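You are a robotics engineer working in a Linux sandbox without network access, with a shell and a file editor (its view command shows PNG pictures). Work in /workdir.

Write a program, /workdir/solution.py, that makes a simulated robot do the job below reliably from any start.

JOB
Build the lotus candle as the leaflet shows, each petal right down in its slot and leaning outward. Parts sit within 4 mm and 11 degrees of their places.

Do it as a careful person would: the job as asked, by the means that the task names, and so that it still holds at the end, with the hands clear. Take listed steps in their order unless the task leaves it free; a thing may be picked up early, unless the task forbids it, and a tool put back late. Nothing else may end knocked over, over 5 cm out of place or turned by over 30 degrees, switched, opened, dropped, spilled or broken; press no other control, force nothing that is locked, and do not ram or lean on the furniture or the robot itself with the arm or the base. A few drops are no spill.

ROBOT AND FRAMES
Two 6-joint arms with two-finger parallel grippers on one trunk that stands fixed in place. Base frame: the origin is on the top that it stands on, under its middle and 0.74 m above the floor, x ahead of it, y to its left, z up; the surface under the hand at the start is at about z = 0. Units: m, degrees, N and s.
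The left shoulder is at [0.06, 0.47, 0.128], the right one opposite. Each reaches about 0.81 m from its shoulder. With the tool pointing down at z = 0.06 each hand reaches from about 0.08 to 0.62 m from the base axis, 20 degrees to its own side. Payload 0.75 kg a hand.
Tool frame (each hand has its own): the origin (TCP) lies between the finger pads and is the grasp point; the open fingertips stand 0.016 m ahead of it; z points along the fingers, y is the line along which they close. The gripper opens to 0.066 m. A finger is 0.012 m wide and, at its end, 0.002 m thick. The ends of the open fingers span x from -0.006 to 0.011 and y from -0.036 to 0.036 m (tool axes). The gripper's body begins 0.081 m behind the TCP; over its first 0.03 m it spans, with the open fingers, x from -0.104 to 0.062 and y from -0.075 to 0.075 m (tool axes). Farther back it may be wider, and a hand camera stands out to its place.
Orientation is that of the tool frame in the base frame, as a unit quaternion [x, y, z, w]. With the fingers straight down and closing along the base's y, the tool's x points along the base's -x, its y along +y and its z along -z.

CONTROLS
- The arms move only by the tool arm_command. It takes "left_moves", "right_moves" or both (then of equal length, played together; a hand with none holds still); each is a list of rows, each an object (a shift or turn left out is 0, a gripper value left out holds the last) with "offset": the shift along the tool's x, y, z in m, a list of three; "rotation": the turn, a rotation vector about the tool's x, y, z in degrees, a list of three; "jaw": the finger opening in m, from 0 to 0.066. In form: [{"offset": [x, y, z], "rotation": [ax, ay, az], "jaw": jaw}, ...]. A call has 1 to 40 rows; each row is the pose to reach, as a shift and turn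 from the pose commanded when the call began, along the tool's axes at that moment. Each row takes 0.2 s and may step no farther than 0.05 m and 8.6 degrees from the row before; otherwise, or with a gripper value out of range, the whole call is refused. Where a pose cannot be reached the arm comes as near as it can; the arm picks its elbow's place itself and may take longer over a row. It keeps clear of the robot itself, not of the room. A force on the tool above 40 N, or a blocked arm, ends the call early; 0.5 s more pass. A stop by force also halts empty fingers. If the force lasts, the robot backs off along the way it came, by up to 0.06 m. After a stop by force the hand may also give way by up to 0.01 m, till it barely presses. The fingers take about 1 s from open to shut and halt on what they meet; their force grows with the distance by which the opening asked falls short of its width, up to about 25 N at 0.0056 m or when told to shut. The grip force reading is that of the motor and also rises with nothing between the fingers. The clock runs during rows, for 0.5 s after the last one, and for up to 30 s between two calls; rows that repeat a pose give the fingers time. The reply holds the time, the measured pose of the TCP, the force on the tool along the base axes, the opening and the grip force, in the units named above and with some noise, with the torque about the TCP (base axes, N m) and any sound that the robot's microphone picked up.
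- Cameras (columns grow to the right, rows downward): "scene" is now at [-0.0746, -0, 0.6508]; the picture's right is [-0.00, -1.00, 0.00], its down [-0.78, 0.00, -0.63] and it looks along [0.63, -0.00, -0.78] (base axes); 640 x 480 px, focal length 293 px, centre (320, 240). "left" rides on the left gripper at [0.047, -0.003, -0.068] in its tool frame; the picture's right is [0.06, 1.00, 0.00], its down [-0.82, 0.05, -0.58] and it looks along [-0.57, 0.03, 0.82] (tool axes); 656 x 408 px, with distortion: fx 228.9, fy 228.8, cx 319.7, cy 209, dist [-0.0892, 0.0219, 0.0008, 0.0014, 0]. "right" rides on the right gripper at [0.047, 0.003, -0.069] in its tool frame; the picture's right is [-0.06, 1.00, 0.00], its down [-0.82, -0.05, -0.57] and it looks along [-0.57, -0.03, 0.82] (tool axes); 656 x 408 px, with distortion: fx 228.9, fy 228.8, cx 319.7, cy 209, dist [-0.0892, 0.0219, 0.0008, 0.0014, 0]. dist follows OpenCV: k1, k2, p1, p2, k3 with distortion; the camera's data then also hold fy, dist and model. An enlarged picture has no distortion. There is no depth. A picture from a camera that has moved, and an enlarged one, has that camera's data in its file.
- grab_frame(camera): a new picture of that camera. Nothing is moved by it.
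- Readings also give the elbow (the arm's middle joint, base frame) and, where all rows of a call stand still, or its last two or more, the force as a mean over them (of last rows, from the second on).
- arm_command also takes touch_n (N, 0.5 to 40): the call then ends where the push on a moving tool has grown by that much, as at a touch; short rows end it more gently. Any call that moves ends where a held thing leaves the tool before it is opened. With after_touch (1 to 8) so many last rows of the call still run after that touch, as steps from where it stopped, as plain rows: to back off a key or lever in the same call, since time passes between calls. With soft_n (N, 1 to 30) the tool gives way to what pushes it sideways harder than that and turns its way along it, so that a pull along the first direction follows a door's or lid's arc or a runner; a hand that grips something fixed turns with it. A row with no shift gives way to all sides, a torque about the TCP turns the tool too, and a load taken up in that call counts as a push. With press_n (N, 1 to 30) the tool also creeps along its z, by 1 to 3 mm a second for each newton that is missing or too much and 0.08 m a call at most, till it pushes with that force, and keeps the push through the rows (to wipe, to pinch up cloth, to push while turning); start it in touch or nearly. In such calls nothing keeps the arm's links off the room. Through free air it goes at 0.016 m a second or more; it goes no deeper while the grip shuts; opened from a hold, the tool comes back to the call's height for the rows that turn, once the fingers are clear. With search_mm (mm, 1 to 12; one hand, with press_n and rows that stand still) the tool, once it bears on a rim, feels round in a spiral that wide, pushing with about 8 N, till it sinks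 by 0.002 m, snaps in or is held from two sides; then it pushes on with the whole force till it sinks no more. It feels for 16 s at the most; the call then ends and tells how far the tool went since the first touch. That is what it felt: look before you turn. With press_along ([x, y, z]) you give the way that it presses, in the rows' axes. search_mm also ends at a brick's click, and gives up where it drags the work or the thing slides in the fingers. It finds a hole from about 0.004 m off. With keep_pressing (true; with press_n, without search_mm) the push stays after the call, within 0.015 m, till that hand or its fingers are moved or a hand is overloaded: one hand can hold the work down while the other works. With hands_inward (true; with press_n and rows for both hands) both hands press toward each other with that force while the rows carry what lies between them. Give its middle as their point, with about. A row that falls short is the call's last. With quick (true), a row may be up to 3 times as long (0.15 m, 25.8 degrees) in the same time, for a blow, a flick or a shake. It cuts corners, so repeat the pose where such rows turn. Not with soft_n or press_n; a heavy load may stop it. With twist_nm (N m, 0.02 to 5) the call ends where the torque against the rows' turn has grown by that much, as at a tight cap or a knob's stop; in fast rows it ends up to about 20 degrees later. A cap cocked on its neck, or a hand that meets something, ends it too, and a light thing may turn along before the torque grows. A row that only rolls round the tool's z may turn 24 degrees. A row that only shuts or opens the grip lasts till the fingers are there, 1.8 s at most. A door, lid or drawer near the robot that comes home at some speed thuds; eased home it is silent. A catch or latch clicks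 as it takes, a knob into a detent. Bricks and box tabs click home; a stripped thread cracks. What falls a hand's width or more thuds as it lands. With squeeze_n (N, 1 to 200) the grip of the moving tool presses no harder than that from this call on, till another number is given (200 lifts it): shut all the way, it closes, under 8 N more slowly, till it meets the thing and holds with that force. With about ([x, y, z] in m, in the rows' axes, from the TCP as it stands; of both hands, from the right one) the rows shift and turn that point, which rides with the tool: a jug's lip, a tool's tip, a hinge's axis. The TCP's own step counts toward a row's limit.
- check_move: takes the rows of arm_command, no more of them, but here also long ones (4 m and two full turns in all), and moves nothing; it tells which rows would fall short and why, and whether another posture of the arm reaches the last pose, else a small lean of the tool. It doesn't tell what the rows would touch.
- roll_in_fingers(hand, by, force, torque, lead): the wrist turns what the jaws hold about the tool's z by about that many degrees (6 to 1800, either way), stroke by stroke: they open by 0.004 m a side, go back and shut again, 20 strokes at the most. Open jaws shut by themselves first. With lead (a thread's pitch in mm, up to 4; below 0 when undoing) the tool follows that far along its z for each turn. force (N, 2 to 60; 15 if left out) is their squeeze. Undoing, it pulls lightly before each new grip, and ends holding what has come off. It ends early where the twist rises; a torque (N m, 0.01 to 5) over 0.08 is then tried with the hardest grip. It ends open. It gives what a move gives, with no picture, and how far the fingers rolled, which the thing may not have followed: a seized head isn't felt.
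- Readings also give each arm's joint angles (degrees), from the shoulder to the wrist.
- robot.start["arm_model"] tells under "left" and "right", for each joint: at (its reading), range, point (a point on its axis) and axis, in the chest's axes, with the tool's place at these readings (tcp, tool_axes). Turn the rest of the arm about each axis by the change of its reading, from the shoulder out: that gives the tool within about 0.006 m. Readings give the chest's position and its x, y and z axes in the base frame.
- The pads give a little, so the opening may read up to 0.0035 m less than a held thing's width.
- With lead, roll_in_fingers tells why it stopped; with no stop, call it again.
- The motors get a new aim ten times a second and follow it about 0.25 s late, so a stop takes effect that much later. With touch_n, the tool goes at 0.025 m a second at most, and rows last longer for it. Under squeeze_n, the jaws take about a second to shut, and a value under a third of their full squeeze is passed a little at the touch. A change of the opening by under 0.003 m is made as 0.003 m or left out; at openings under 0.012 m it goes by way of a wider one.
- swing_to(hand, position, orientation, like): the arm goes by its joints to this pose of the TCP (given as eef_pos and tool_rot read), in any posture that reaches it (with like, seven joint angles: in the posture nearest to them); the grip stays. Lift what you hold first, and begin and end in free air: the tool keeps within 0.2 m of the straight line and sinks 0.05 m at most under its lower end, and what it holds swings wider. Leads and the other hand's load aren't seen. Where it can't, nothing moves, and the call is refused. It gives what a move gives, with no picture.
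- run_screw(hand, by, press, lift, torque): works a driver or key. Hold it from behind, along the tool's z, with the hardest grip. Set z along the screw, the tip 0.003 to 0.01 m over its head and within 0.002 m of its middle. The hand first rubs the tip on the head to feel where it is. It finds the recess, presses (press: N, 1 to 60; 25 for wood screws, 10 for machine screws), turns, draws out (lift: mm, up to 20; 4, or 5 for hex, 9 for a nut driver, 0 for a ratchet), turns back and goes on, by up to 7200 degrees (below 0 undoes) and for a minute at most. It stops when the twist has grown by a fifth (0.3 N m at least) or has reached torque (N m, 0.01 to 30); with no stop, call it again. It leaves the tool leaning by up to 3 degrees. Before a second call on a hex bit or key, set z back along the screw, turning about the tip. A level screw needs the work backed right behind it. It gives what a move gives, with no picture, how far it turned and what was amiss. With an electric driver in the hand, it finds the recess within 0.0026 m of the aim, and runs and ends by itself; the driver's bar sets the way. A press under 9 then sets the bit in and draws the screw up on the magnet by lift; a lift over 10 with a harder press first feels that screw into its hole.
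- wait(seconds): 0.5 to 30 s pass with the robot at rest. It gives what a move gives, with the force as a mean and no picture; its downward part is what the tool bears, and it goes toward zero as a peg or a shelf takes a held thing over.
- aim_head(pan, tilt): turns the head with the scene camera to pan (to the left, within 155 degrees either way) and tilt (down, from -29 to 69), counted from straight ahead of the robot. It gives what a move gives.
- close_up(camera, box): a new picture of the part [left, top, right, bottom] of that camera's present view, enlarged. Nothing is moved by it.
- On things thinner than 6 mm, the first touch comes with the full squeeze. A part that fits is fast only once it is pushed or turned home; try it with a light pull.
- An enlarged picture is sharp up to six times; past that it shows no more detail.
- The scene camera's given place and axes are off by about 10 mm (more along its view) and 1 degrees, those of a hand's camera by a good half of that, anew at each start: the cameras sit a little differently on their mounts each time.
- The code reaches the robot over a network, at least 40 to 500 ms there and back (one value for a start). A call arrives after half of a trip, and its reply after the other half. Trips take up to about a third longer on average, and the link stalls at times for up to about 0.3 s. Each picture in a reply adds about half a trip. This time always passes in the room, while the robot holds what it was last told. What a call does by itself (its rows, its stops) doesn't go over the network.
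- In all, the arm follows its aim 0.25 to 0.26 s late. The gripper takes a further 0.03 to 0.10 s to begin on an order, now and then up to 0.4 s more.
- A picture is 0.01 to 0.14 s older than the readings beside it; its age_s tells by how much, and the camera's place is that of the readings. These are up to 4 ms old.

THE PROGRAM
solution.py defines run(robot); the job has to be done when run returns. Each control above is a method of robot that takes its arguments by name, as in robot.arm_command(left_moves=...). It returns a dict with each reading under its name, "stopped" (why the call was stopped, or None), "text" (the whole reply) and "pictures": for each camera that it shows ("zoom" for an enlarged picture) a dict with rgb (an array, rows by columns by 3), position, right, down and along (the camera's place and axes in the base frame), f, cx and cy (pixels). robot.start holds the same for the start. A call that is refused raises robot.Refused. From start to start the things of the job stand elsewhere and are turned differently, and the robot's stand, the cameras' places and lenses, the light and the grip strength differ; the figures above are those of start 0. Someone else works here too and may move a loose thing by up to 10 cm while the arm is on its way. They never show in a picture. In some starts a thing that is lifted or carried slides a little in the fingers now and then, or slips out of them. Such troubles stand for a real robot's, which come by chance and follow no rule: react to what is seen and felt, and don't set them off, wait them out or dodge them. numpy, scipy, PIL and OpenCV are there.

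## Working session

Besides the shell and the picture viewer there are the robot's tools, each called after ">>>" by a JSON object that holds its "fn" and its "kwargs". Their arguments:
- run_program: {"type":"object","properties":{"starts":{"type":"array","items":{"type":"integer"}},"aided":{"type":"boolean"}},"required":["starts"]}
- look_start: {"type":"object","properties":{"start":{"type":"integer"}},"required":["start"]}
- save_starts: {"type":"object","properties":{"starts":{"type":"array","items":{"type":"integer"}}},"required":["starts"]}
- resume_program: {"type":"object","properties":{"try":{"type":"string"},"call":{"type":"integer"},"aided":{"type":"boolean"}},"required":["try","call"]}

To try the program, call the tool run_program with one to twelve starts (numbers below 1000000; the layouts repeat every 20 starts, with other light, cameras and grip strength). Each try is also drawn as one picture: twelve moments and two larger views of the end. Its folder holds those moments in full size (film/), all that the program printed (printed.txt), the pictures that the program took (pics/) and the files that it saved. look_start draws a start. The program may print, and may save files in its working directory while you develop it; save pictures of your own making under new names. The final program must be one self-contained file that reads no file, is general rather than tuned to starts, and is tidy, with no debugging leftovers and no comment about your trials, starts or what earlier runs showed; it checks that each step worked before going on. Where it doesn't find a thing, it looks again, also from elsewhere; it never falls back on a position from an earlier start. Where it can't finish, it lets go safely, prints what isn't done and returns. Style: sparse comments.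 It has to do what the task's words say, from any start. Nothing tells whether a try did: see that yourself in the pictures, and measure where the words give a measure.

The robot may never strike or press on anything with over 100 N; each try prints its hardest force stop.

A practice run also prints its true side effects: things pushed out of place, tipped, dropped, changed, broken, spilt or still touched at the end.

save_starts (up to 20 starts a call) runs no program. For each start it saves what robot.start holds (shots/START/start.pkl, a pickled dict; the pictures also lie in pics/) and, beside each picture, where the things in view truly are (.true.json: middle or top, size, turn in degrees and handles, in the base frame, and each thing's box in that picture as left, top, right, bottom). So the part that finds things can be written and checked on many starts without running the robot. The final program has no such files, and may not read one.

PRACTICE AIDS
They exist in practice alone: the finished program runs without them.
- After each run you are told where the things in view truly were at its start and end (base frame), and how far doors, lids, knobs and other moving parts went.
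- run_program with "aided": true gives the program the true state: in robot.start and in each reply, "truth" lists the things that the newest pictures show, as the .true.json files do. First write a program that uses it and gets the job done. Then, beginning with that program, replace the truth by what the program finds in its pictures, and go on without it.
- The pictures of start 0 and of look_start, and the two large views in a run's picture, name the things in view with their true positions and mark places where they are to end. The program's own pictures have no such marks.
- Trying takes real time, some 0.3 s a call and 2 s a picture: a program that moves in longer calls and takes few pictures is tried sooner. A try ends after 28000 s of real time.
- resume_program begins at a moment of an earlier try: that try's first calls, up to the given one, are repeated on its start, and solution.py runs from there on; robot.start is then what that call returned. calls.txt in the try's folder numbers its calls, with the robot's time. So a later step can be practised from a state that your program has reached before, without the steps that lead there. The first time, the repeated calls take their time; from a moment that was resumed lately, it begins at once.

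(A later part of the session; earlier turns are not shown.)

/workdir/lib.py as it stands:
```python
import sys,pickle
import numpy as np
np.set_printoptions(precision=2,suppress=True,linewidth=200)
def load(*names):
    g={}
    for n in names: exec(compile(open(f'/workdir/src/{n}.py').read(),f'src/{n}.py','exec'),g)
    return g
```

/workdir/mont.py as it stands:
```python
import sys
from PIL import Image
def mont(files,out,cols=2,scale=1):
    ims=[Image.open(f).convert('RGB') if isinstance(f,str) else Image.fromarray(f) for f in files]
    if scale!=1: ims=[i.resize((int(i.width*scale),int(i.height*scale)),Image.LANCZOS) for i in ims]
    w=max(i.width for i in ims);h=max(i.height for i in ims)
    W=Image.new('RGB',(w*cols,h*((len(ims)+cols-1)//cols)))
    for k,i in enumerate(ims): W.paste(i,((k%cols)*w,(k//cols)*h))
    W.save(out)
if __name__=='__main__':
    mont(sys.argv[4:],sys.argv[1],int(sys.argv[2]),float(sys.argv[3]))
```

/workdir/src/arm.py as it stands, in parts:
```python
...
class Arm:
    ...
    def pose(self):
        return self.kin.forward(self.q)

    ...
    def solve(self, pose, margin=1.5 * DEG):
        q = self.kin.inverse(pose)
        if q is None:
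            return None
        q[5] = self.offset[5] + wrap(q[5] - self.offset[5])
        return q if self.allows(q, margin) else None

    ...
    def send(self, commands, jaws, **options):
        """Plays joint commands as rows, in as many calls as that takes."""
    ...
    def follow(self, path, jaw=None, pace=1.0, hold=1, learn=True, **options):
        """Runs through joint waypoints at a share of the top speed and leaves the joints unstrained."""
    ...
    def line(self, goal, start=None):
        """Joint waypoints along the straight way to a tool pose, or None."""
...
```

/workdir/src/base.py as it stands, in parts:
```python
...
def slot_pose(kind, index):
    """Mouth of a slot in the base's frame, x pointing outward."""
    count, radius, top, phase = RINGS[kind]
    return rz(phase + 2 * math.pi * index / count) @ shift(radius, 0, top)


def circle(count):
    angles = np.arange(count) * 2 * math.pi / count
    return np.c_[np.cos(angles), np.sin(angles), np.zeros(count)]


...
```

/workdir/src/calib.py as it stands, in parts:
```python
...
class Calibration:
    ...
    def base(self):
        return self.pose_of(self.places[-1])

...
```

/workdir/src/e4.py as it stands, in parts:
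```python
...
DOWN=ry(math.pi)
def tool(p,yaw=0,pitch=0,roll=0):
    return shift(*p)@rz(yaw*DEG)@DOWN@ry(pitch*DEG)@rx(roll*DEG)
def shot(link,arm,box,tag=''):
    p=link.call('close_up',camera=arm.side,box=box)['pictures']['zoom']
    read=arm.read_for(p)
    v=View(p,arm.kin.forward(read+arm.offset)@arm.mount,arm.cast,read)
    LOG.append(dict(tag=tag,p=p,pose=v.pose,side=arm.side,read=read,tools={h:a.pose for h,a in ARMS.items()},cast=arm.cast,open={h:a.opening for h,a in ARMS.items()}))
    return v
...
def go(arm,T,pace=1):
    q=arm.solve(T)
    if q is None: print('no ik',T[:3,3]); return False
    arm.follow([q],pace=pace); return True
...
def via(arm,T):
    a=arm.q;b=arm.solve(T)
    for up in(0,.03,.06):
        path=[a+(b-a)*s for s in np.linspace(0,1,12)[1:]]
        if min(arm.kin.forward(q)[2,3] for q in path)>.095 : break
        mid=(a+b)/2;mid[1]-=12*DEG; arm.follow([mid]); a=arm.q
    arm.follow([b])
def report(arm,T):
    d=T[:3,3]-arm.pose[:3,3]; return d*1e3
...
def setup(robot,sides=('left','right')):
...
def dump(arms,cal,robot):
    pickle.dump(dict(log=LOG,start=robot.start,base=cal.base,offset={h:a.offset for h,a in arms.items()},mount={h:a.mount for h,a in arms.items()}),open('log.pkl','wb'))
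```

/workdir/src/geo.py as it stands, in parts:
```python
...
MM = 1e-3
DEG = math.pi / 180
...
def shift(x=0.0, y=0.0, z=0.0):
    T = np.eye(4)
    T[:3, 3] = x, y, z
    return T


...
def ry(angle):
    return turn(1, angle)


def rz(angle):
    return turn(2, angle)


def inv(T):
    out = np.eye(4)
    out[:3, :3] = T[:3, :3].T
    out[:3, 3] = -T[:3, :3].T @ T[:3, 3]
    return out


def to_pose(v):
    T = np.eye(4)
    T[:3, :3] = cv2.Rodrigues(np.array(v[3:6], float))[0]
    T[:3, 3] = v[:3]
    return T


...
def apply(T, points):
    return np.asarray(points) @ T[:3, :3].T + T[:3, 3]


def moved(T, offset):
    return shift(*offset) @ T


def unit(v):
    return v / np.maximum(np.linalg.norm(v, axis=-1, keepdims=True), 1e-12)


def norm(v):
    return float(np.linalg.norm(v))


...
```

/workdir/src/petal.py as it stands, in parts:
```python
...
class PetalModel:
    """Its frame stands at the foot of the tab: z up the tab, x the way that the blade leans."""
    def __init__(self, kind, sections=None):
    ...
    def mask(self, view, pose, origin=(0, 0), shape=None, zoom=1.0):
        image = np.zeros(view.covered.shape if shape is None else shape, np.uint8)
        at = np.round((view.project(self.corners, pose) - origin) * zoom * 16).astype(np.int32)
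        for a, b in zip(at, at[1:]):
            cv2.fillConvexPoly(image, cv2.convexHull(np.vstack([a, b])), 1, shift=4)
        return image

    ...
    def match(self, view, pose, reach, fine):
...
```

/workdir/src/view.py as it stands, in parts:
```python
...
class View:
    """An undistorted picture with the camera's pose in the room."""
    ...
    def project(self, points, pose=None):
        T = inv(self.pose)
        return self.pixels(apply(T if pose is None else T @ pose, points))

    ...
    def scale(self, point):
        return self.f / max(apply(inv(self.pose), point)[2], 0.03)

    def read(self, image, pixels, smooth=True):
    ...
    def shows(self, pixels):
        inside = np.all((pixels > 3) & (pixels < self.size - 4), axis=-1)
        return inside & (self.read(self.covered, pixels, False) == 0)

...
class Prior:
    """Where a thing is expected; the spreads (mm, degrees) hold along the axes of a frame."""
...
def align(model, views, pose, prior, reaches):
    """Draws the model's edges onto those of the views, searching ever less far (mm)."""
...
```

View /workdir/v/a.png

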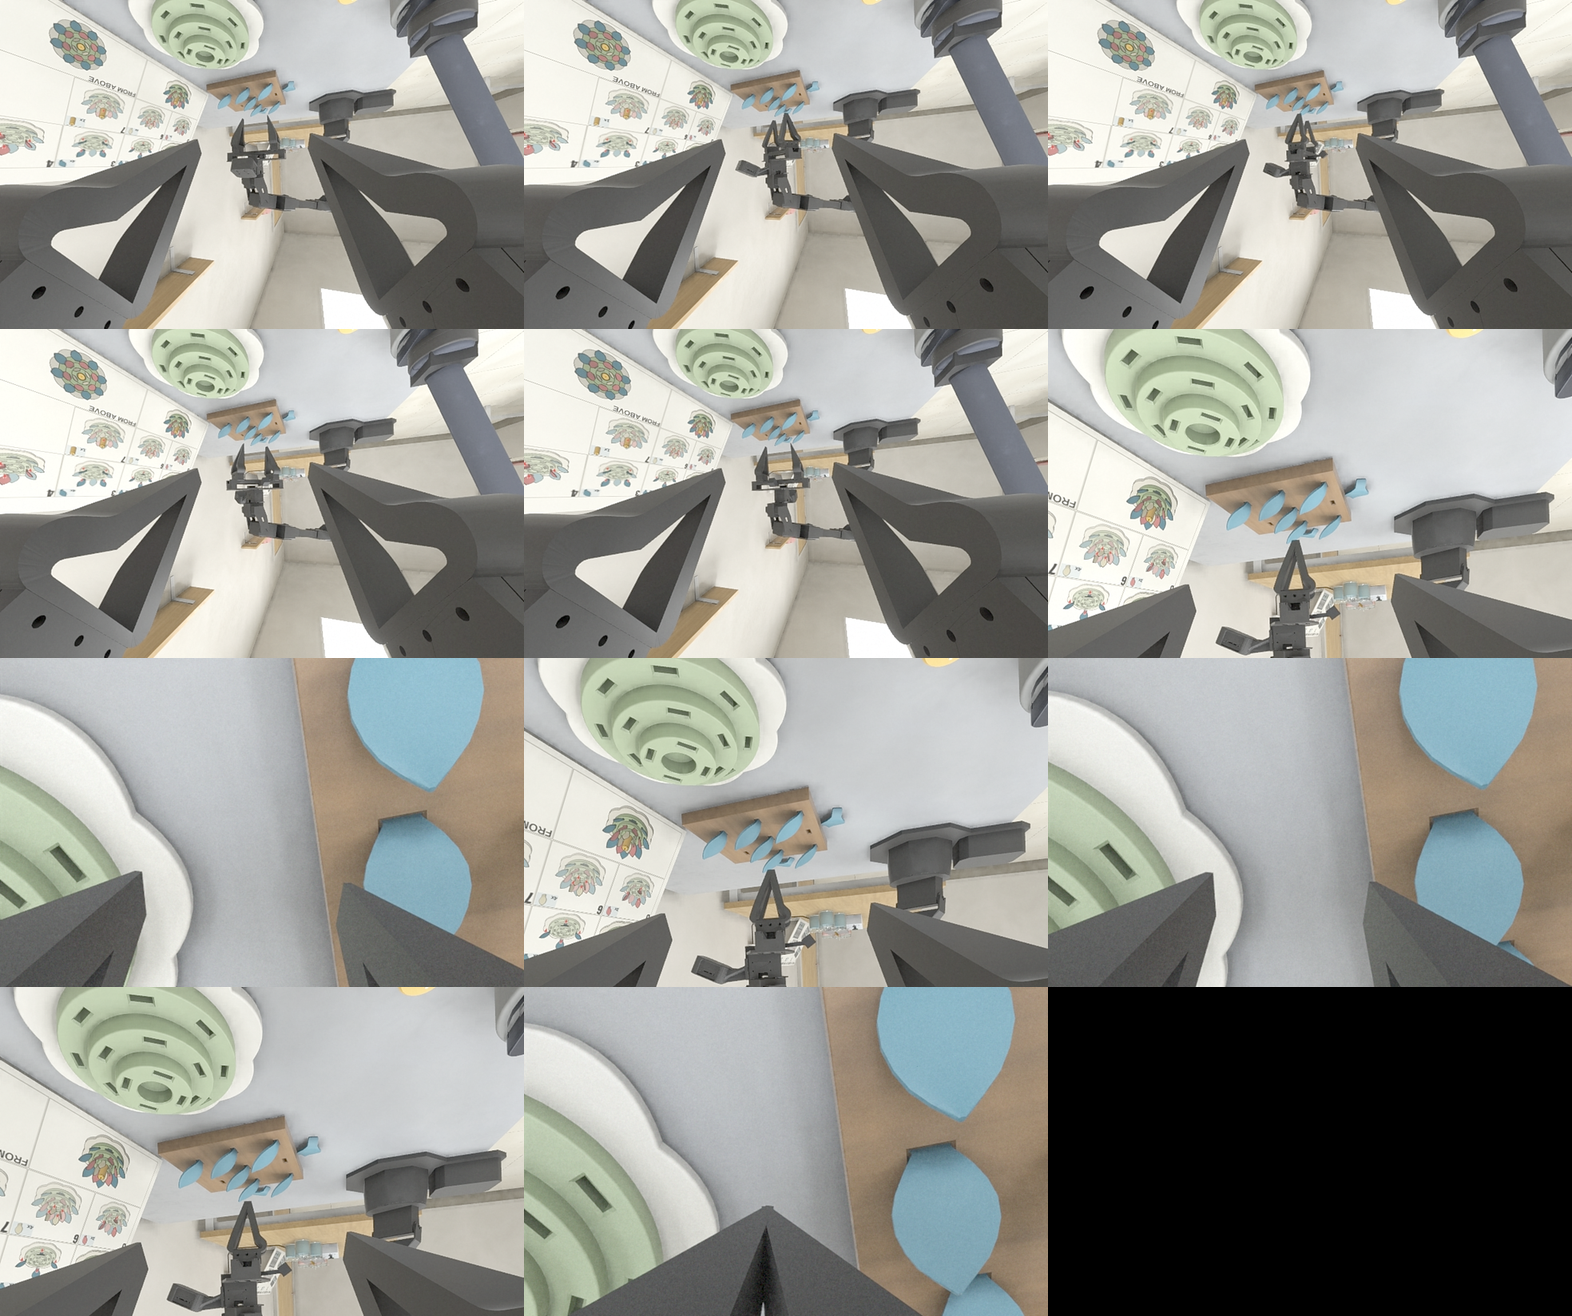

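```bash
cd /workdir && python3 - <<'EOF'
import pickle,numpy as np
out={}
for k in('blue','pink','white'):
    Q,P=pickle.load(open(f'v/{k}2.pkl','rb'));Q=Q.copy();Q[2:,0]+={'blue':2.4,'pink':1.9,'white':2.3}[k];Q[2,1]=15.5;Q[2,2]=8.3
    out[k]=np.round(Q,2).tolist()
open('src/sections_tmp.py','w').write('\nSECTIONS.update(%r)\n'%out)
EOF
cat > src/e5.py <<'EOF'

def box_at(arm,point,r):
    P=apply(inv(arm.pose@arm.mount),point); x=P[:2]/P[2]; r2=x@x; x=x*(1-.0892*r2+.0219*r2*r2)
    u=x*228.9+[319.7,209]; h=min(max(r/P[2]*229,36),200); w=h*656/408
    l=np.clip(u[0]-w,0,656-2*w);t=np.clip(u[1]-h,0,408-2*h)
    return [int(l),int(t),int(l+2*w),int(t+2*h)]
def look(link,arm,point,r,tag):
    v=shot(link,arm,box_at(arm,point,r),tag)
    dark=(v.rgb.max(2)<62)&(np.ptp(v.rgb,axis=2)<9)
    v.covered=cv2.dilate(cv2.morphologyEx(dark.astype(np.uint8),cv2.MORPH_OPEN,np.ones((25,25))),np.ones((9,9)))
    return v
def show(T):
    return np.round(T[:3,3]*1e3,1),np.round(Rotation.from_matrix(T[:3,:3]).as_euler('ZYX')/DEG,1)
def observer(arm,point,far):
    rng=np.random.default_rng(1);best=None;sg=1 if arm.side=='right' else -1
    for i in range(4000):
        T=rz((sg*90+rng.uniform(-30,10)*sg)*DEG)@DOWN@ry(-rng.uniform(40,95)*DEG)@rz(rng.choice([0,math.pi]));Cm=T@arm.mount
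        ray=Cm[:3,:3]@unit(np.array([0,-0.55,1])); T=moved(T,np.array(point)-ray*far-Cm[:3,3]);q=arm.solve(T,8*DEG)
        B=apply(T,[[x,y,z] for x in(-.105,.062) for y in(-.075,.075) for z in(-.08,-.14)])
        if q is None or B[:,2].min()<.1 or T[2,3]<.11: continue
        if best is None or abs(ray[2]+.1)<best[0]: best=(abs(ray[2]+.1),T)
    return best[1]
def inspect(link,arm,other,at,r,far,tag,lift=0):
    go(arm,tool(at,-60*arm.kin.sign*-1))
    via(other,observer(other,np.array(at)+[0,0,lift],far))
    q=arm.q
    for a in np.linspace(-160,155,8):
        q[5]=a*DEG;arm.follow([q.copy()]);look(link,other,np.array(at)+[0,0,lift],r,tag)
    go(other,tool([0.25,.42*arm.kin.sign,0.22]))
def run(robot):
    link,arms,cal,model=setup(robot)
    try: main(link,arms,cal,model)
    finally: dump(arms,cal,robot)
def grip_on(m,alpha,depth):
    i=np.argmax(m.wide);c=(m.spine[i]+m.spine[i+1])/2
    return shift(*c)@ry(alpha*DEG)@DOWN@shift(z=-depth)
def reading(link,arm): 
    r=link.reading;return r[arm.side+'_opening'],r[arm.side+'_grasp_force'],r[arm.side+'_contact_force'],[l for l in r['text'].split('\n') if 'sound' in l or 'hear' in l]
def main(link,arms,cal,model):
    TR=[t for t in link.robot.start['truth'] if 'petal' in t['name']]
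    inspect(link,arms['left'],arms['right'],[.3,.12,.16],.11,.27,'grip',.07)
    for h,kind,pt,slot in[('left','blue',[.287,.186],1),('right','pink',[.247,-.214],5),('right','white',[.381,-.21],3)]:
        arm=arms[h];other=arms['right' if h=='left' else 'left'];m=PetalModel(kind)
        t=min(TR,key=lambda t:norm(np.array(t['centre'][:2])-pt))
        P=shift(*t['centre'])@rz((t['yaw']+90)*DEG)@ry(4*DEG)@shift(-t['size'][1]/2,0,-t['size'][2]/2)
        G=grip_on(m,-4,.005)
        via(arm,moved(P@G,[0,0,.07]))
        arm.follow(arm.line(moved(P@G,[0,0,.04])),jaw=2*m.wide.max()+.012)
        m.lowest=.015
        v=look(link,arm,apply(P,m.spine[6]),.035,'pre'+kind)
        f=align(m,[v],P,Prior(P,[5,5,.3],[.5,1,5]),[4,3,2,1,.6,.4]);print(kind,'pre',f.score,show(P),show(f.pose));P=f.pose
        arm.follow(arm.line(P@G),pace=.3)
        v=look(link,arm,apply(P,m.spine[6]),.035,'at'+kind)
        f=align(m,[v],P,Prior(P,[3,3,.3],[.5,1,5]),[2,1,.6,.4]);print('at',f.score,show(f.pose),report(arm,P@G))
        arm.send([arm.command]*2,[0.,0.]);print(reading(link,arm))
        arm.follow(arm.line(moved(arm.pose,[0,0,.05])),pace=.3);print(reading(link,arm))
        m.lowest=-1
        H=arm.pose@inv(G);v=look(link,arm,apply(H,m.spine[4]),.035,'held'+kind)
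        f=align(m,[v],H,Prior(H,3,8,arm.pose),[4,3,2,1,.6,.4]);print('held',f.score,show(inv(H)@f.pose));G=inv(f.pose)@arm.pose
        inspect(link,arm,other,[.3,.03*-arm.kin.sign,.17],.042,.19,'side'+kind,-.01)
        S=cal.base@slot_pose(kind,slot)
        via(arm,moved(S@G,[0,0,.06]))
        arm.follow(arm.line(moved(S@G,[0,0,.004])),pace=.4)
        for k in range(2):
            H=arm.pose@inv(G);v=look(link,arm,apply(H,m.spine[4]),.04,'above'+kind)
            f=align(m,[v],H,Prior(H,3,8,arm.pose),[2,1,.6,.4]);G=inv(f.pose)@arm.pose
            v.covered|=cv2.dilate(m.mask(v,f.pose),np.ones((9,9)))
            b=align(model,[v],cal.base,Prior(cal.base,1,.3),[2,1,.6,.4]);S=b.pose@slot_pose(kind,slot)
            print('above',f.score,b.score,b.count,show(inv(S)@f.pose),show(inv(cal.base)@b.pose))
            if k==0: arm.follow(arm.line(moved(S@G,[0,0,.002])))
        arm.follow(arm.line(moved(S@G,[0,0,-.012])),pace=.08);print(reading(link,arm),report(arm,moved(S@G,[0,0,-.012])))
        m.lowest=.014
        H=arm.pose@inv(G);v=look(link,arm,apply(H,m.spine[4]),.04,'in'+kind)
        f=align(m,[v],H,Prior(H,3,8,arm.pose),[2,1,.6,.4]);print('in',f.score,show(inv(S)@f.pose))
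        arm.send([arm.command]*2,[2*m.wide.max()+.012]*2);print(reading(link,arm))
        arm.follow(arm.line(moved(arm.pose,[0,0,.04])),pace=.3)
        H=f.pose;v=look(link,arm,apply(H,m.spine[4]),.04,'left'+kind)
        f=align(m,[v],H,Prior(H,3,5),[3,2,1,.6,.4]);print('left',f.score,show(inv(S)@f.pose))
        arm.follow(arm.line(moved(arm.pose,[0,0,.04])))
        via(arm,tool([0.25,-.42*arm.kin.sign,0.22]))
EOF
cd src && cat geo.py kin.py view.py base.py petal.py sections_tmp.py arm.py calib.py e4.py e5.py > ../solution.py
```

```text
(no output)
```

>>> {"fn": "run_program", "kwargs": {"starts": [5], "aided": true}}

```text
start 5: the program ran to its end; ended at 341 s after 174 calls; force stops 0; side effects: none; picture: runs/011_start5/film.png
truly, at the start (base frame, m): lotus base middle [0.345, -0.021, 0.026], turned -95.0 degrees; lotus petal middle [0.288, 0.326, 0.035], turned -90.0 degrees; lotus petal middle [0.224, 0.263, 0.002], turned -19.0 degrees; lotus petal middle [0.287, 0.186, 0.035], turned -90.0 degrees; lotus petal middle [0.358, 0.326, 0.035], turned -90.0 degrees; lotus petal middle [0.357, 0.256, 0.035], turned -90.0 degrees; lotus petal middle [0.357, 0.186, 0.035], turned -90.0 degrees; lotus petal middle [0.369, 0.447, 0.002], turned -62.0 degrees; lotus petal middle [0.427, 0.203, 0.035], turned -90.0 degrees; lotus petal middle [0.247, -0.214, 0.039], turned -92.0 degrees; lotus petal middle [0.245, -0.284, 0.039], turned -92.0 degrees; lotus petal middle [0.243, -0.354, 0.039], turned -92.0 degrees; lotus petal middle [0.317, -0.216, 0.039], turned -92.0 degrees; lotus petal middle [0.315, -0.286, 0.039], turned -92.0 degrees; lotus petal middle [0.313, -0.356, 0.039], turned -92.0 degrees; lotus petal middle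 [0.381, -0.21, 0.038], turned -92.0 degrees
truly, at the end (base frame, m): lotus base middle [0.345, -0.021, 0.026], turned -95.0 degrees; lotus petal middle [0.287, 0.326, 0.035], turned -90.0 degrees; lotus petal middle [0.224, 0.263, 0.002], turned -19.0 degrees; lotus petal middle [0.385, 0.059, 0.04], turned -27.0 degrees; lotus petal middle [0.357, 0.326, 0.035], turned -90.0 degrees; lotus petal middle [0.357, 0.256, 0.035], turned -90.0 degrees; lotus petal middle [0.356, 0.186, 0.035], turned -90.0 degrees; lotus petal middle [0.369, 0.447, 0.002], turned -62.0 degrees; lotus petal middle [0.427, 0.203, 0.035], turned -90.0 degrees; lotus petal middle [0.371, -0.075, 0.057], turned -155.0 degrees; lotus petal middle [0.245, -0.284, 0.039], turned -92.0 degrees; lotus petal middle [0.243, -0.354, 0.039], turned -92.0 degrees; lotus petal middle [0.317, -0.216, 0.039], turned -92.0 degrees; lotus petal middle [0.315, -0.286, 0.039], turned -92.0 degrees; lotus petal middle [0.313, -0.356, 0.039], turned -92.0 degrees; lotus petal middle [0.367, -0.046, 0.069], turned -140.0 degrees
bove 0.6923076923076923 0.865546218487395 119 (array([-1.10,  0.50,  2.70]), array([ 0.50,  1.10,  0.40])) (array([-0.20, -0.10, -0.70]), array([-0.00,  0.10, -0.10]))
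(0.0396, 32.8, [3.9, -7.7, 1.6], []) [ 1.08  0.57 -1.36]
in 0.8113207547169812 (array([  0.50,   0.60, -11.90]), array([ 0.10, -3.20, -0.30]))
(0.0525, 0.0, [4.1, -6.0, 2.1], [])
left 0.8928571428571429 (array([  0.70,   0.50, -13.10]), array([ 0.60,  2.10,  0.40]))
pink pre 0.9696969696969697 (array([ 230.90, -213.40,    9.10]), array([-2.00,  4.00,  0.00])) (array([ 231.30, -211.30,    8.60]), array([-1.80,  3.60, -0.00]))
at 0.8833333333333333 (array([ 231.20, -211.30,    8.20]), array([-1.70,  4.30,  0.00])) [ 0.78  0.75  0.14]
(0.0356, 33.0, [1.5, 0.5, -0.6], [])
(0.0356, 32.9, [3.1, 5.6, -0.4], [])
held 0.7534246575342466 (array([ 1.30,  0.40, -0.00]), array([-0.00, -1.10,  0.90]))
above 0.654320987654321 0.9090909090909091 176 (array([-0.60,  0.70,  3.10]), array([ 0.30,  2.10,  0.60])) (array([-0.20, -0.40, -0.40]), array([ 0.00,  0.10, -0.00]))
above 0.691358024691358 0.9415204678362573 171 (array([ 0.50,  0.10,  2.90]), array([-0.20, -0.20, -0.00])) (array([-0.00, -0.40, -0.10]), array([ 0.00,  0.10, -0.00]))
(0.0356, 33.1, [4.3, 7.2, 5.9], []) [ 0.33 -0.96  0.89]
in 0.7758620689655172 (array([ -0.70,   0.60, -13.30]), array([-1.20,  0.30,  0.10]))
(0.0488, 0.0, [-5.5, -8.0, -4.2], [])
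left 0.9322033898305084 (array([ -0.80,   0.40, -13.40]), array([-0.30,  4.30,  0.00]))
white pre 0.9365079365079365 (array([ 371.90, -209.70,    8.10]), array([-2.00,  4.00,  0.00])) (array([ 371.70, -207.40,    8.30]), array([-2.00,  3.80, -0.00]))
at 0.9047619047619048 (array([ 371.80, -207.50,    8.40]), array([-1.60,  3.70, -0.10])) [-0.17  0.18 -0.43]
(0.03, 32.8, [4.6, 4.2, 2.2], [])
(0.03, 33.3, [3.3, 2.4, 0.5], [])
held 0.8780487804878049 (array([-0.90, -0.30, -0.40]), array([ 0.50,  0.40, -0.10]))
above 0.7441860465116279 0.8381742738589212 241 (array([-0.50,  0.90,  5.10]), array([-1.60,  0.30, -0.10])) (array([-0.10, -0.40, -0.20]), array([ 0.00,  0.10, -0.00]))
above 0.8117647058823529 0.8240343347639485 233 (array([ 0.70,  0.20, -0.90]), array([-0.30, -0.20, -0.10])) (array([-0.00, -0.70, -0.30]), array([ 0.00,  0.20, -0.00]))
(0.03, 32.8, [0.8, 2.5, 0.0], []) [-0.24 -0.38 -0.79]
in 0.8307692307692308 (array([  0.00,   0.70, -11.10]), array([ 1.40, -0.70,  0.30]))
(0.0429, 0.0, [0.2, 1.9, -1.0], [])
left 0.8923076923076924 (array([ -0.30,   0.40, -11.80]), array([ 0.40,  3.10, -0.10]))
```

```bash
cd /workdir && head -c 2600 runs/011_start5/printed.txt | tail -c 1500 && python3 -c "
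import pickle,numpy as np
from mont import mont
d=pickle.load(open('runs/011_start5/log.pkl','rb'))
L=[e['p']['rgb'] for k in ('blue','pink','white') for t in ('at','held','above','in') for e in [x for x in d['log'] if x['tag']==t+k][-1:]]
mont(L,'v/a.png',4,0.65)
L=[e['p']['rgb'][:,120:540] for k in ('blue','pink','white') for e in [x for x in d['log'] if x['tag']=='side'+k][:6]]
mont(L,'v/b.png',6,0.7)
"
```

```text
e 0.7272727272727273 0.8672566371681416 113 (array([ 0.20,  0.40,  3.60]), array([ 0.10,  1.30,  0.50])) (array([-0.40,  0.30, -0.40]), array([-0.00,  0.10, -0.10]))
above 0.6923076923076923 0.865546218487395 119 (array([-1.10,  0.50,  2.70]), array([ 0.50,  1.10,  0.40])) (array([-0.20, -0.10, -0.70]), array([-0.00,  0.10, -0.10]))
(0.0396, 32.8, [3.9, -7.7, 1.6], []) [ 1.08  0.57 -1.36]
in 0.8113207547169812 (array([  0.50,   0.60, -11.90]), array([ 0.10, -3.20, -0.30]))
(0.0525, 0.0, [4.1, -6.0, 2.1], [])
left 0.8928571428571429 (array([  0.70,   0.50, -13.10]), array([ 0.60,  2.10,  0.40]))
pink pre 0.9696969696969697 (array([ 230.90, -213.40,    9.10]), array([-2.00,  4.00,  0.00])) (array([ 231.30, -211.30,    8.60]), array([-1.80,  3.60, -0.00]))
at 0.8833333333333333 (array([ 231.20, -211.30,    8.20]), array([-1.70,  4.30,  0.00])) [ 0.78  0.75  0.14]
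(0.0356, 33.0, [1.5, 0.5, -0.6], [])
(0.0356, 32.9, [3.1, 5.6, -0.4], [])
held 0.7534246575342466 (array([ 1.30,  0.40, -0.00]), array([-0.00, -1.10,  0.90]))
above 0.654320987654321 0.9090909090909091 176 (array([-0.60,  0.70,  3.10]), array([ 0.30,  2.10,  0.60])) (array([-0.20, -0.40, -0.40]), array([ 0.00,  0.10, -0.00]))
above 0.691358024691358 0.9415204678362573 171 (array([ 0.50,  0.10,  2.90]), array([-0.20, -0.20, -0.00])) (array([-0.00, -0.40, -0.10]), array([ 0.00,  0.10, -0.00]))
(0.0356, 33.1, [4.3, 7.2, 5.9], []) [ 0.33 -0.96  0.89]
in 0.7758620689655172 (array([ -0.70,   0.60, -13.30]), array([-1.20,  0.3
```

View /workdir/v/a.png

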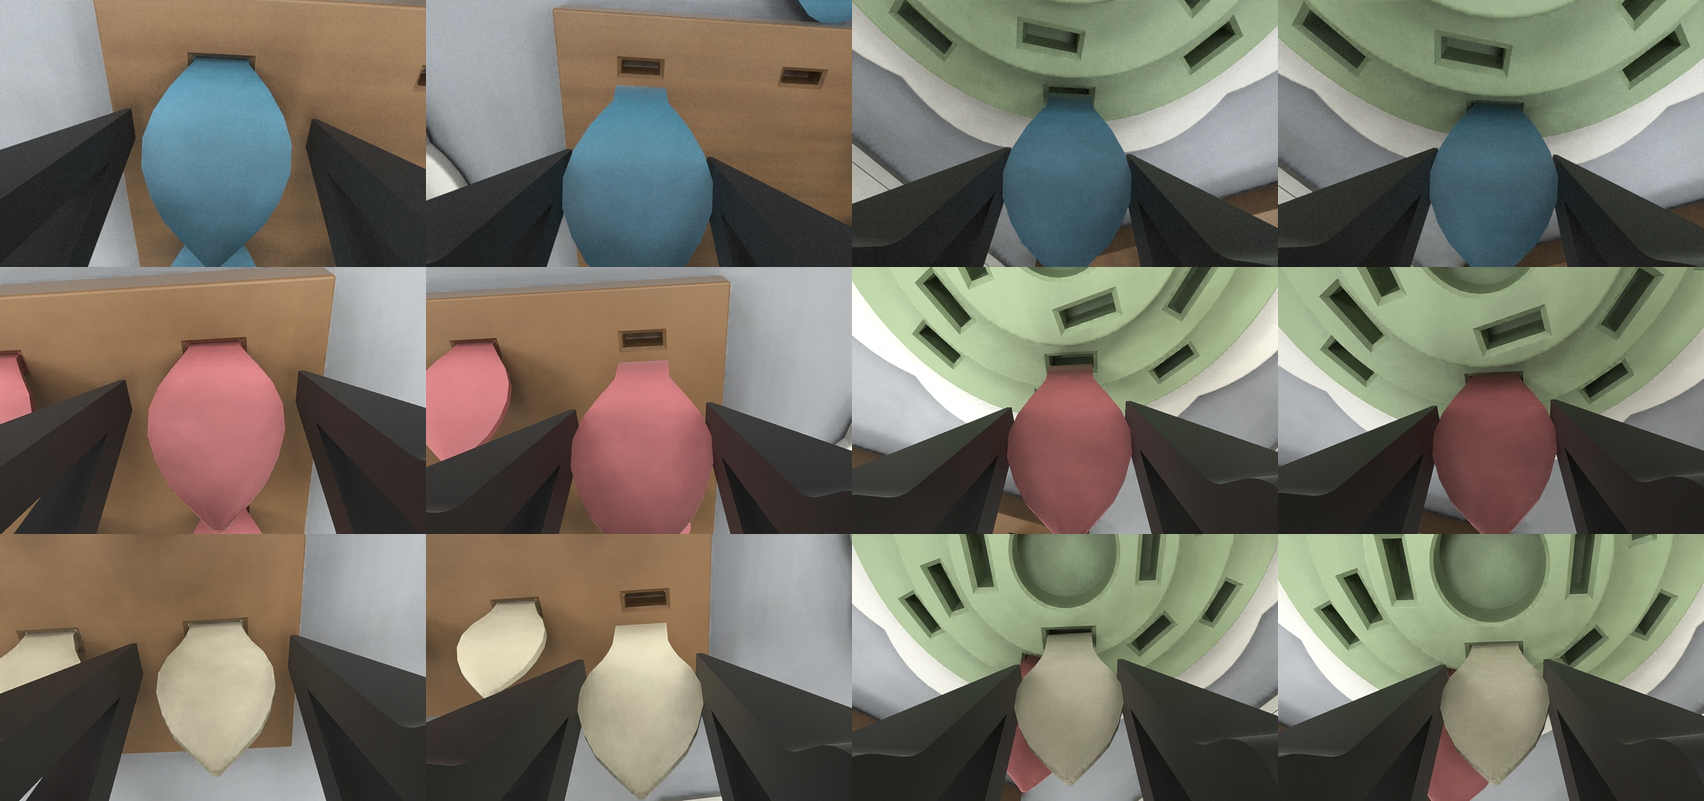

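View /workdir/v/b.png

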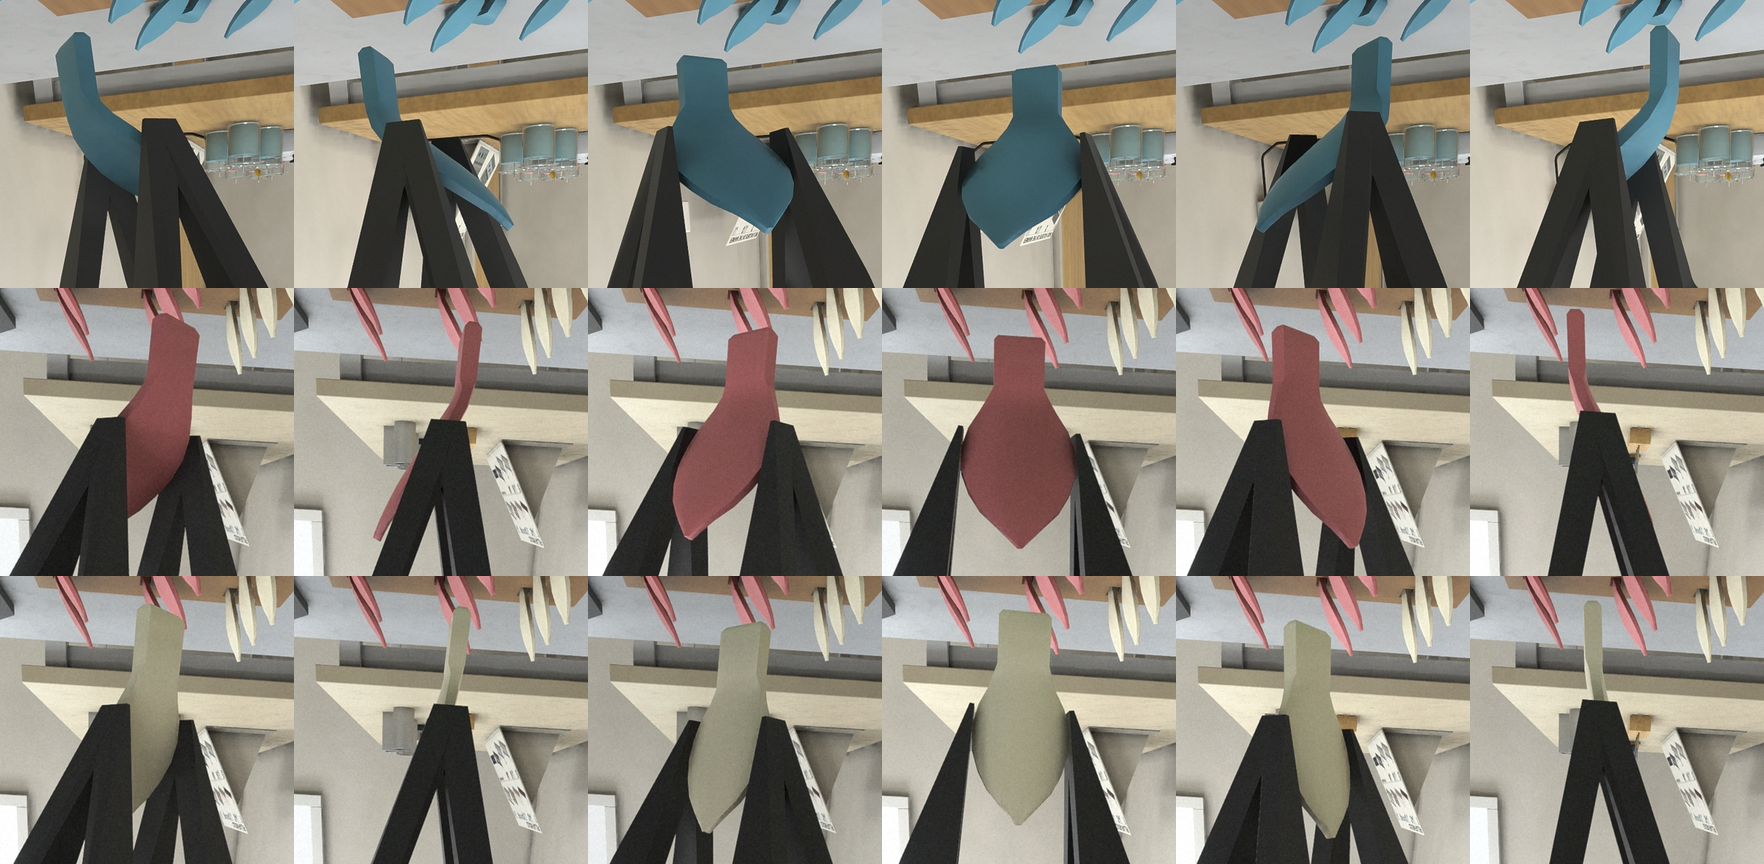

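```bash
cd /workdir && cat > fitpetal2.py <<'EOF'
from lib import *
globals().update(load('geo','kin','view','base','petal','sections_tmp'))
from mont import mont
from scipy.optimize import least_squares
kind=sys.argv[1]
d0=pickle.load(open('runs/010_start5/log.pkl','rb'));d=pickle.load(open('runs/011_start5/log.pkl','rb'))
S0=np.array(SECTIONS[kind]);Q,P=pickle.load(open(f'v/{kind}2.pkl','rb'))
S=np.vstack([[0,0,7.3,1.3,0],[0,.8,8,2,0],S0[1:]]);S[2,1]=14;S[3,1]=17;S[3,2]=9.5
h='left' if kind=='blue' else 'right'
def mk(e):
    v=View(e['p'],e['pose'],e['cast'])
    dark=(v.rgb.max(2)<62)&(np.ptp(v.rgb,axis=2)<13)
    v.covered=cv2.dilate(cv2.morphologyEx(dark.astype(np.uint8),cv2.MORPH_OPEN,np.ones((5,5))),np.ones((5,5)));return v
A=[mk(e) for e in d0['log'] if e['tag']==kind]
B=[]
for e in d['log']:
    if e['tag'] in('side'+kind,'held'+kind):
        e=dict(e);e['pose']=inv(e['tools'][h])@e['pose'];B.append(mk(e))
m=PetalModel(kind,S);i=np.argmax(m.wide);c=(m.spine[i]+m.spine[i+1])/2
H=inv(shift(*c)@ry(-4*DEG)@ry(math.pi)@shift(z=-.005))
f=align(m,B,H,Prior(H,3,5),[4,3,2,1.5]);H=f.pose
P=P@shift(-.0022)
V=A+B;grp=[0]*len(A)+[1]*len(B);poses=[P,H]
ang=np.arctan2(S[-1,0],S[-1,1]-14);n=len(S);k=n-3;s=np.linspace(0,1,k)
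def shape(x):
    Q=S.copy();Q[3:,0]+=x[:k]*np.cos(ang);Q[3:,1]-=x[:k]*np.sin(ang);Q[3:,2]+=x[k:2*k];e=x[2*k:]
    Q[3:,3]+=e[0]*(1-s)+e[1]*s;Q[:,4]*=1+e[2]
    Q[3:,0]+=(e[3]*s+e[7])*np.sin(ang);Q[3:,1]+=(e[3]*s+e[7])*np.cos(ang);Q[:3,2]+=e[4];Q[:3,3]+=e[5];Q[2,1]+=e[6];return Q
N=2*k+8;P0=[v.pose.copy() for v in V]
z=np.zeros(N+12+3*len(V))
def pp(z,g): return poses[g]@to_pose(z[N+6*g:][:6]*np.r_[[MM]*3,[DEG]*3])
def vp(z,i): return P0[i]@shift(*z[N+12+3*i:][:3]*MM)
for reach in(2,2,1.5,1,.8,.6,.5,.4):
    m.__init__(kind,shape(z[:N]));E=[]
    for i,v in enumerate(V):
        v.pose=vp(z,i);m.lowest=(.0145,-1)[grp[i]];E.append(m.match(v,pp(z,grp[i]),reach*v.scale(poses[grp[i]][:3,3])*MM,reach<1.2))
    def res(z):
        m.__init__(kind,shape(z[:N]));out=[]
        for i,(v,e) in enumerate(zip(V,E)):
            v.pose=vp(z,i)
            out.append(np.sum((v.project(m.points[e.index],pp(z,grp[i]))-e.targets)*e.normals,1)*e.weights**.5)
        return np.concatenate(out+[np.diff(z[:k],2)*.7,z[:N]*.1,z[N+12:]*1.5])
    r=least_squares(res,z,loss='cauchy',f_scale=.4,max_nfev=6);z=r.x
print(kind,np.median(abs(r.fun)),len(r.fun))
res(z);Q=shape(z[:N]);print(Q.T)
print(np.ptp(m.corners.reshape(-1,3),axis=0)*1e3,pp(z,0)[:3,3]*1e3,Rotation.from_matrix(pp(z,0)[:3,:3]).as_euler('ZYX')/DEG)
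print(np.arctan2(np.diff(Q[:,0]),np.diff(Q[:,1]))/DEG)
pickle.dump((Q,pp(z,0)),open(f'v/{kind}3.pkl','wb'))
ims=[];m.lowest=-1;P=pp(z,1)
for v in B[:6]:
    e=m.match(v,P,2,True);c=v.project(m.spine[4],P);o=c-130;kk=1.2
    im=cv2.warpAffine(v.rgb*1.5,np.array([[kk,0,-o[0]*kk],[0,kk,-o[1]*kk]]),(310,310)).clip(0,255).astype(np.uint8)
    for a,w in zip(v.project(e.points,P),e.weights): cv2.circle(im,tuple(np.round((a-o)*kk*16).astype(int)),16,(0,255,0) if w>.2 else(255,255,0),-1,shift=4)
    ims.append(im)
mont(ims,f'v/fit_{kind}.png',6)
EOF
(python3 fitpetal2.py blue > v/1.txt & python3 fitpetal2.py pink >v/2.txt; python3 fitpetal2.py white > v/3.txt; wait); cat v/[123].txt; python3 mont.py v/a.png 1 1 v/fit_blue.png v/fit_pink.png v/fit_white.png
```

```text
blue 0.15849622704680516 1346
[[ 0.    0.    0.    1.41  2.82  5.97  9.27 12.7  16.23 19.92 23.61 27.32 30.89 34.51 37.65 40.42]
 [ 0.    0.8  13.47 18.7  21.54 24.89 28.05 31.05 33.92 36.61 39.28 41.94 44.75 47.5  50.85 54.65]
 [ 7.31  8.01  8.01 11.5  13.87 16.71 18.78 20.32 20.5  20.38 18.92 17.14 14.42 10.4   5.56  0.66]
 [ 1.81  2.51  2.51  1.85  1.53  1.5   1.46  1.43  1.4   1.35  1.32  1.29  1.25  1.22  1.19  1.14]
 [ 0.    0.    0.    0.    1.34  1.98  2.64  3.14  3.28  3.28  2.86  2.36  1.68  0.89  0.25  0.  ]]
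[43.86 41.   55.33] [263.13 188.87   8.08] [-0.44  3.34 -0.06]
[ 0.    0.   15.08 26.34 43.27 46.26 48.8  50.86 53.87 54.25 54.31 51.8  52.7  43.23 36.  ]
pink 0.15578079286008223 1300
[[ 0.    0.    0.    0.2   0.62  2.5   4.34  6.45  8.63 11.09 13.55 16.17 18.52 21.14 23.09 24.78]
 [ 0.    0.8  13.71 16.77 19.84 23.87 27.89 31.76 35.58 39.24 42.89 46.46 50.17 53.74 57.69 61.8 ]
 [ 7.33  8.03  8.03  9.65 11.45 14.17 16.64 18.03 18.57 18.53 17.29 15.64 13.23  9.57  5.14  0.74]
 [ 1.82  2.52  2.52  1.83  1.63  1.6   1.57  1.55  1.51  1.48  1.45  1.43  1.4   1.37  1.35  1.32]
 [ 0.    0.    0.    0.    1.04  1.59  2.21  2.66  2.82  2.81  2.46  2.    1.44  0.76  0.21  0.  ]]
[28.52 37.14 62.3 ] [ 231.42 -211.02    8.25] [-2.13  3.29 -0.01]
[ 0.    0.    3.69  7.83 25.03 24.54 28.66 29.68 33.9  33.98 36.29 32.36 36.22 26.35 22.34]
white 0.10428992007896198 1224
[[ 0.    0.    0.    0.34 -0.18  1.03  1.13  2.2   2.94  3.96  5.06  6.18  7.4   8.61  9.34 10.17]
 [ 0.    0.8  13.63 18.36 19.73 23.46 27.39 31.14 34.94 38.67 42.36 46.06 49.74 53.41 57.21 61.  ]
 [ 7.37  8.07  8.07  9.52  9.33 12.37 13.9  15.41 15.59 15.52 14.45 13.07 11.07  7.91  4.32  0.74]
 [ 1.82  2.52  2.52  1.73  1.79  1.74  1.69  1.64  1.59  1.53  1.48  1.43  1.38  1.33  1.28  1.22]
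 [ 0.    0.    0.    0.    0.83  1.32  1.77  2.18  2.26  2.24  1.97  1.61  1.16  0.6   0.17  0.  ]]
[13.89 31.17 61.26] [ 371.63 -207.08    7.88] [-1.91  4.01 -0.16]
[  0.     0.     4.1  -20.77  18.02   1.41  15.91  10.99  15.36  16.63  16.79  18.35  18.29  10.81  12.35]
```

View /workdir/v/a.png

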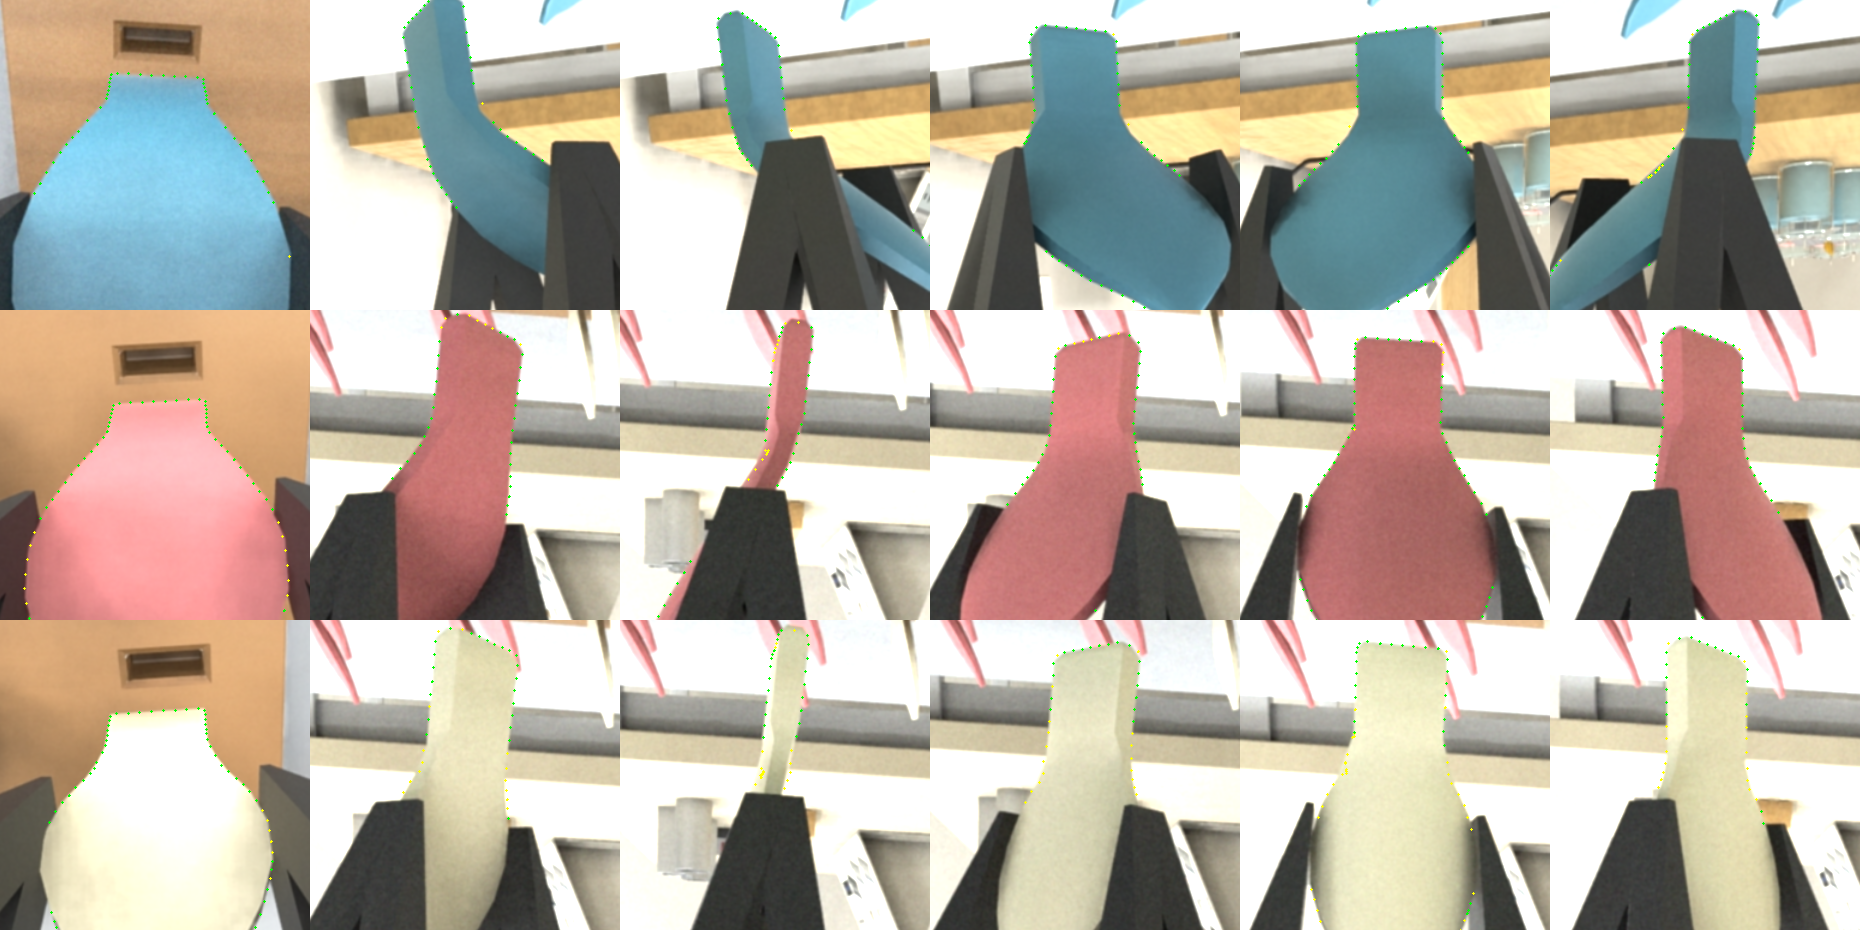

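```bash
cd /workdir && cat > carve.py <<'EOF'
from lib import *
globals().update(load('geo','kin','view'))
from mont import mont
d=pickle.load(open('runs/011_start5/log.pkl','rb'))
E=[e for e in d['log'] if e['tag']=='grip']
g=[np.arange(-130,90,1.5),np.arange(-100,101,1.5),np.arange(-200,25,1.5)]
X=np.stack(np.meshgrid(*g,indexing='ij'),-1).astype(np.float32)*MM
keep=np.ones(X.shape[:3],bool);ims=[]
for e in E:
    v=View(e['p'],inv(e['tools']['left'])@e['pose'],e['cast'])
    dark=((v.rgb.max(2)<105)&(np.ptp(v.rgb,axis=2)<22)).astype(np.uint8)
    dark=cv2.morphologyEx(dark,cv2.MORPH_CLOSE,np.ones((3,3)))
    at=v.project(X[keep]);ok=(v.read(dark,at,False)>0)|~v.shows(at) if len(at)<3e7 else 0
    keep[keep]=ok
    ims.append(e['p']['rgb'])
def pic(a,gx,gy):
    im=np.repeat((255-np.minimum(a.T*12+(a.T>0)*60,220)).astype(np.uint8)[...,None],3,2);im=cv2.resize(im,None,fx=4.5,fy=4.5,interpolation=cv2.INTER_NEAREST)
    for x in range(-120,101,20):
        p=int((x-gx[0]+.75)*3);cv2.line(im,(p,0),(p,999),(255,120,120),1);cv2.putText(im,str(x),(p+2,12),0,.4,(200,0,0))
    for y in range(-200,21,20):
        p=int((y-gy[0]+.75)*3);cv2.line(im,(0,p),(999,p),(255,120,120),1);cv2.putText(im,str(y),(2,p-2),0,.4,(0,0,200))
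    return im
mont([pic(keep.sum(1),g[0],g[2]),pic(keep.sum(0),g[1],g[2])],'v/a.png',2)
mont(ims,'v/b.png',4,.65)
for z in(15,12,8,4,0,-8,-16,-30,-45,-55,-62,-70,-80,-90,-100,-110,-120,-130,-140,-150,-160):
    k=np.argmin(abs(g[2]-z));i,j=np.nonzero(keep[:,:,k])
    if len(i): print(z,'x',g[0][i.min()],g[0][i.max()],'y',g[1][j.min()],g[1][j.max()])
EOF
python3 carve.py
```

```text
15 x -4.0 8.0 y -38.5 39.5
12 x -4.0 9.5 y -40.0 41.0
8 x -5.5 9.5 y -43.0 38.0
4 x -7.0 11.0 y -38.5 39.5
0 x -8.5 12.5 y -41.5 41.0
-8 x -10.0 14.0 y -44.5 44.0
-16 x -14.5 15.5 y -47.5 48.5
-30 x -20.5 20.0 y -56.5 56.0
-45 x -28.0 27.5 y -59.5 59.0
-55 x -28.0 27.5 y -59.5 59.0
-62 x -23.5 29.0 y -62.5 62.0
-70 x -29.5 39.5 y -62.5 63.5
-80 x -35.5 57.5 y -76.0 75.5
-90 x -40.0 53.0 y -76.0 75.5
-100 x -104.5 14.0 y -26.5 26.0
-110 x -109.0 14.0 y -28.0 29.0
-120 x -112.0 12.5 y -34.0 33.5
-130 x -88.0 14.0 y -29.5 33.5
-140 x -16.0 15.5 y -19.0 17.0
-150 x -19.0 18.5 y -19.0 20.0
-160 x -22.0 23.0 y -22.0 23.0
```

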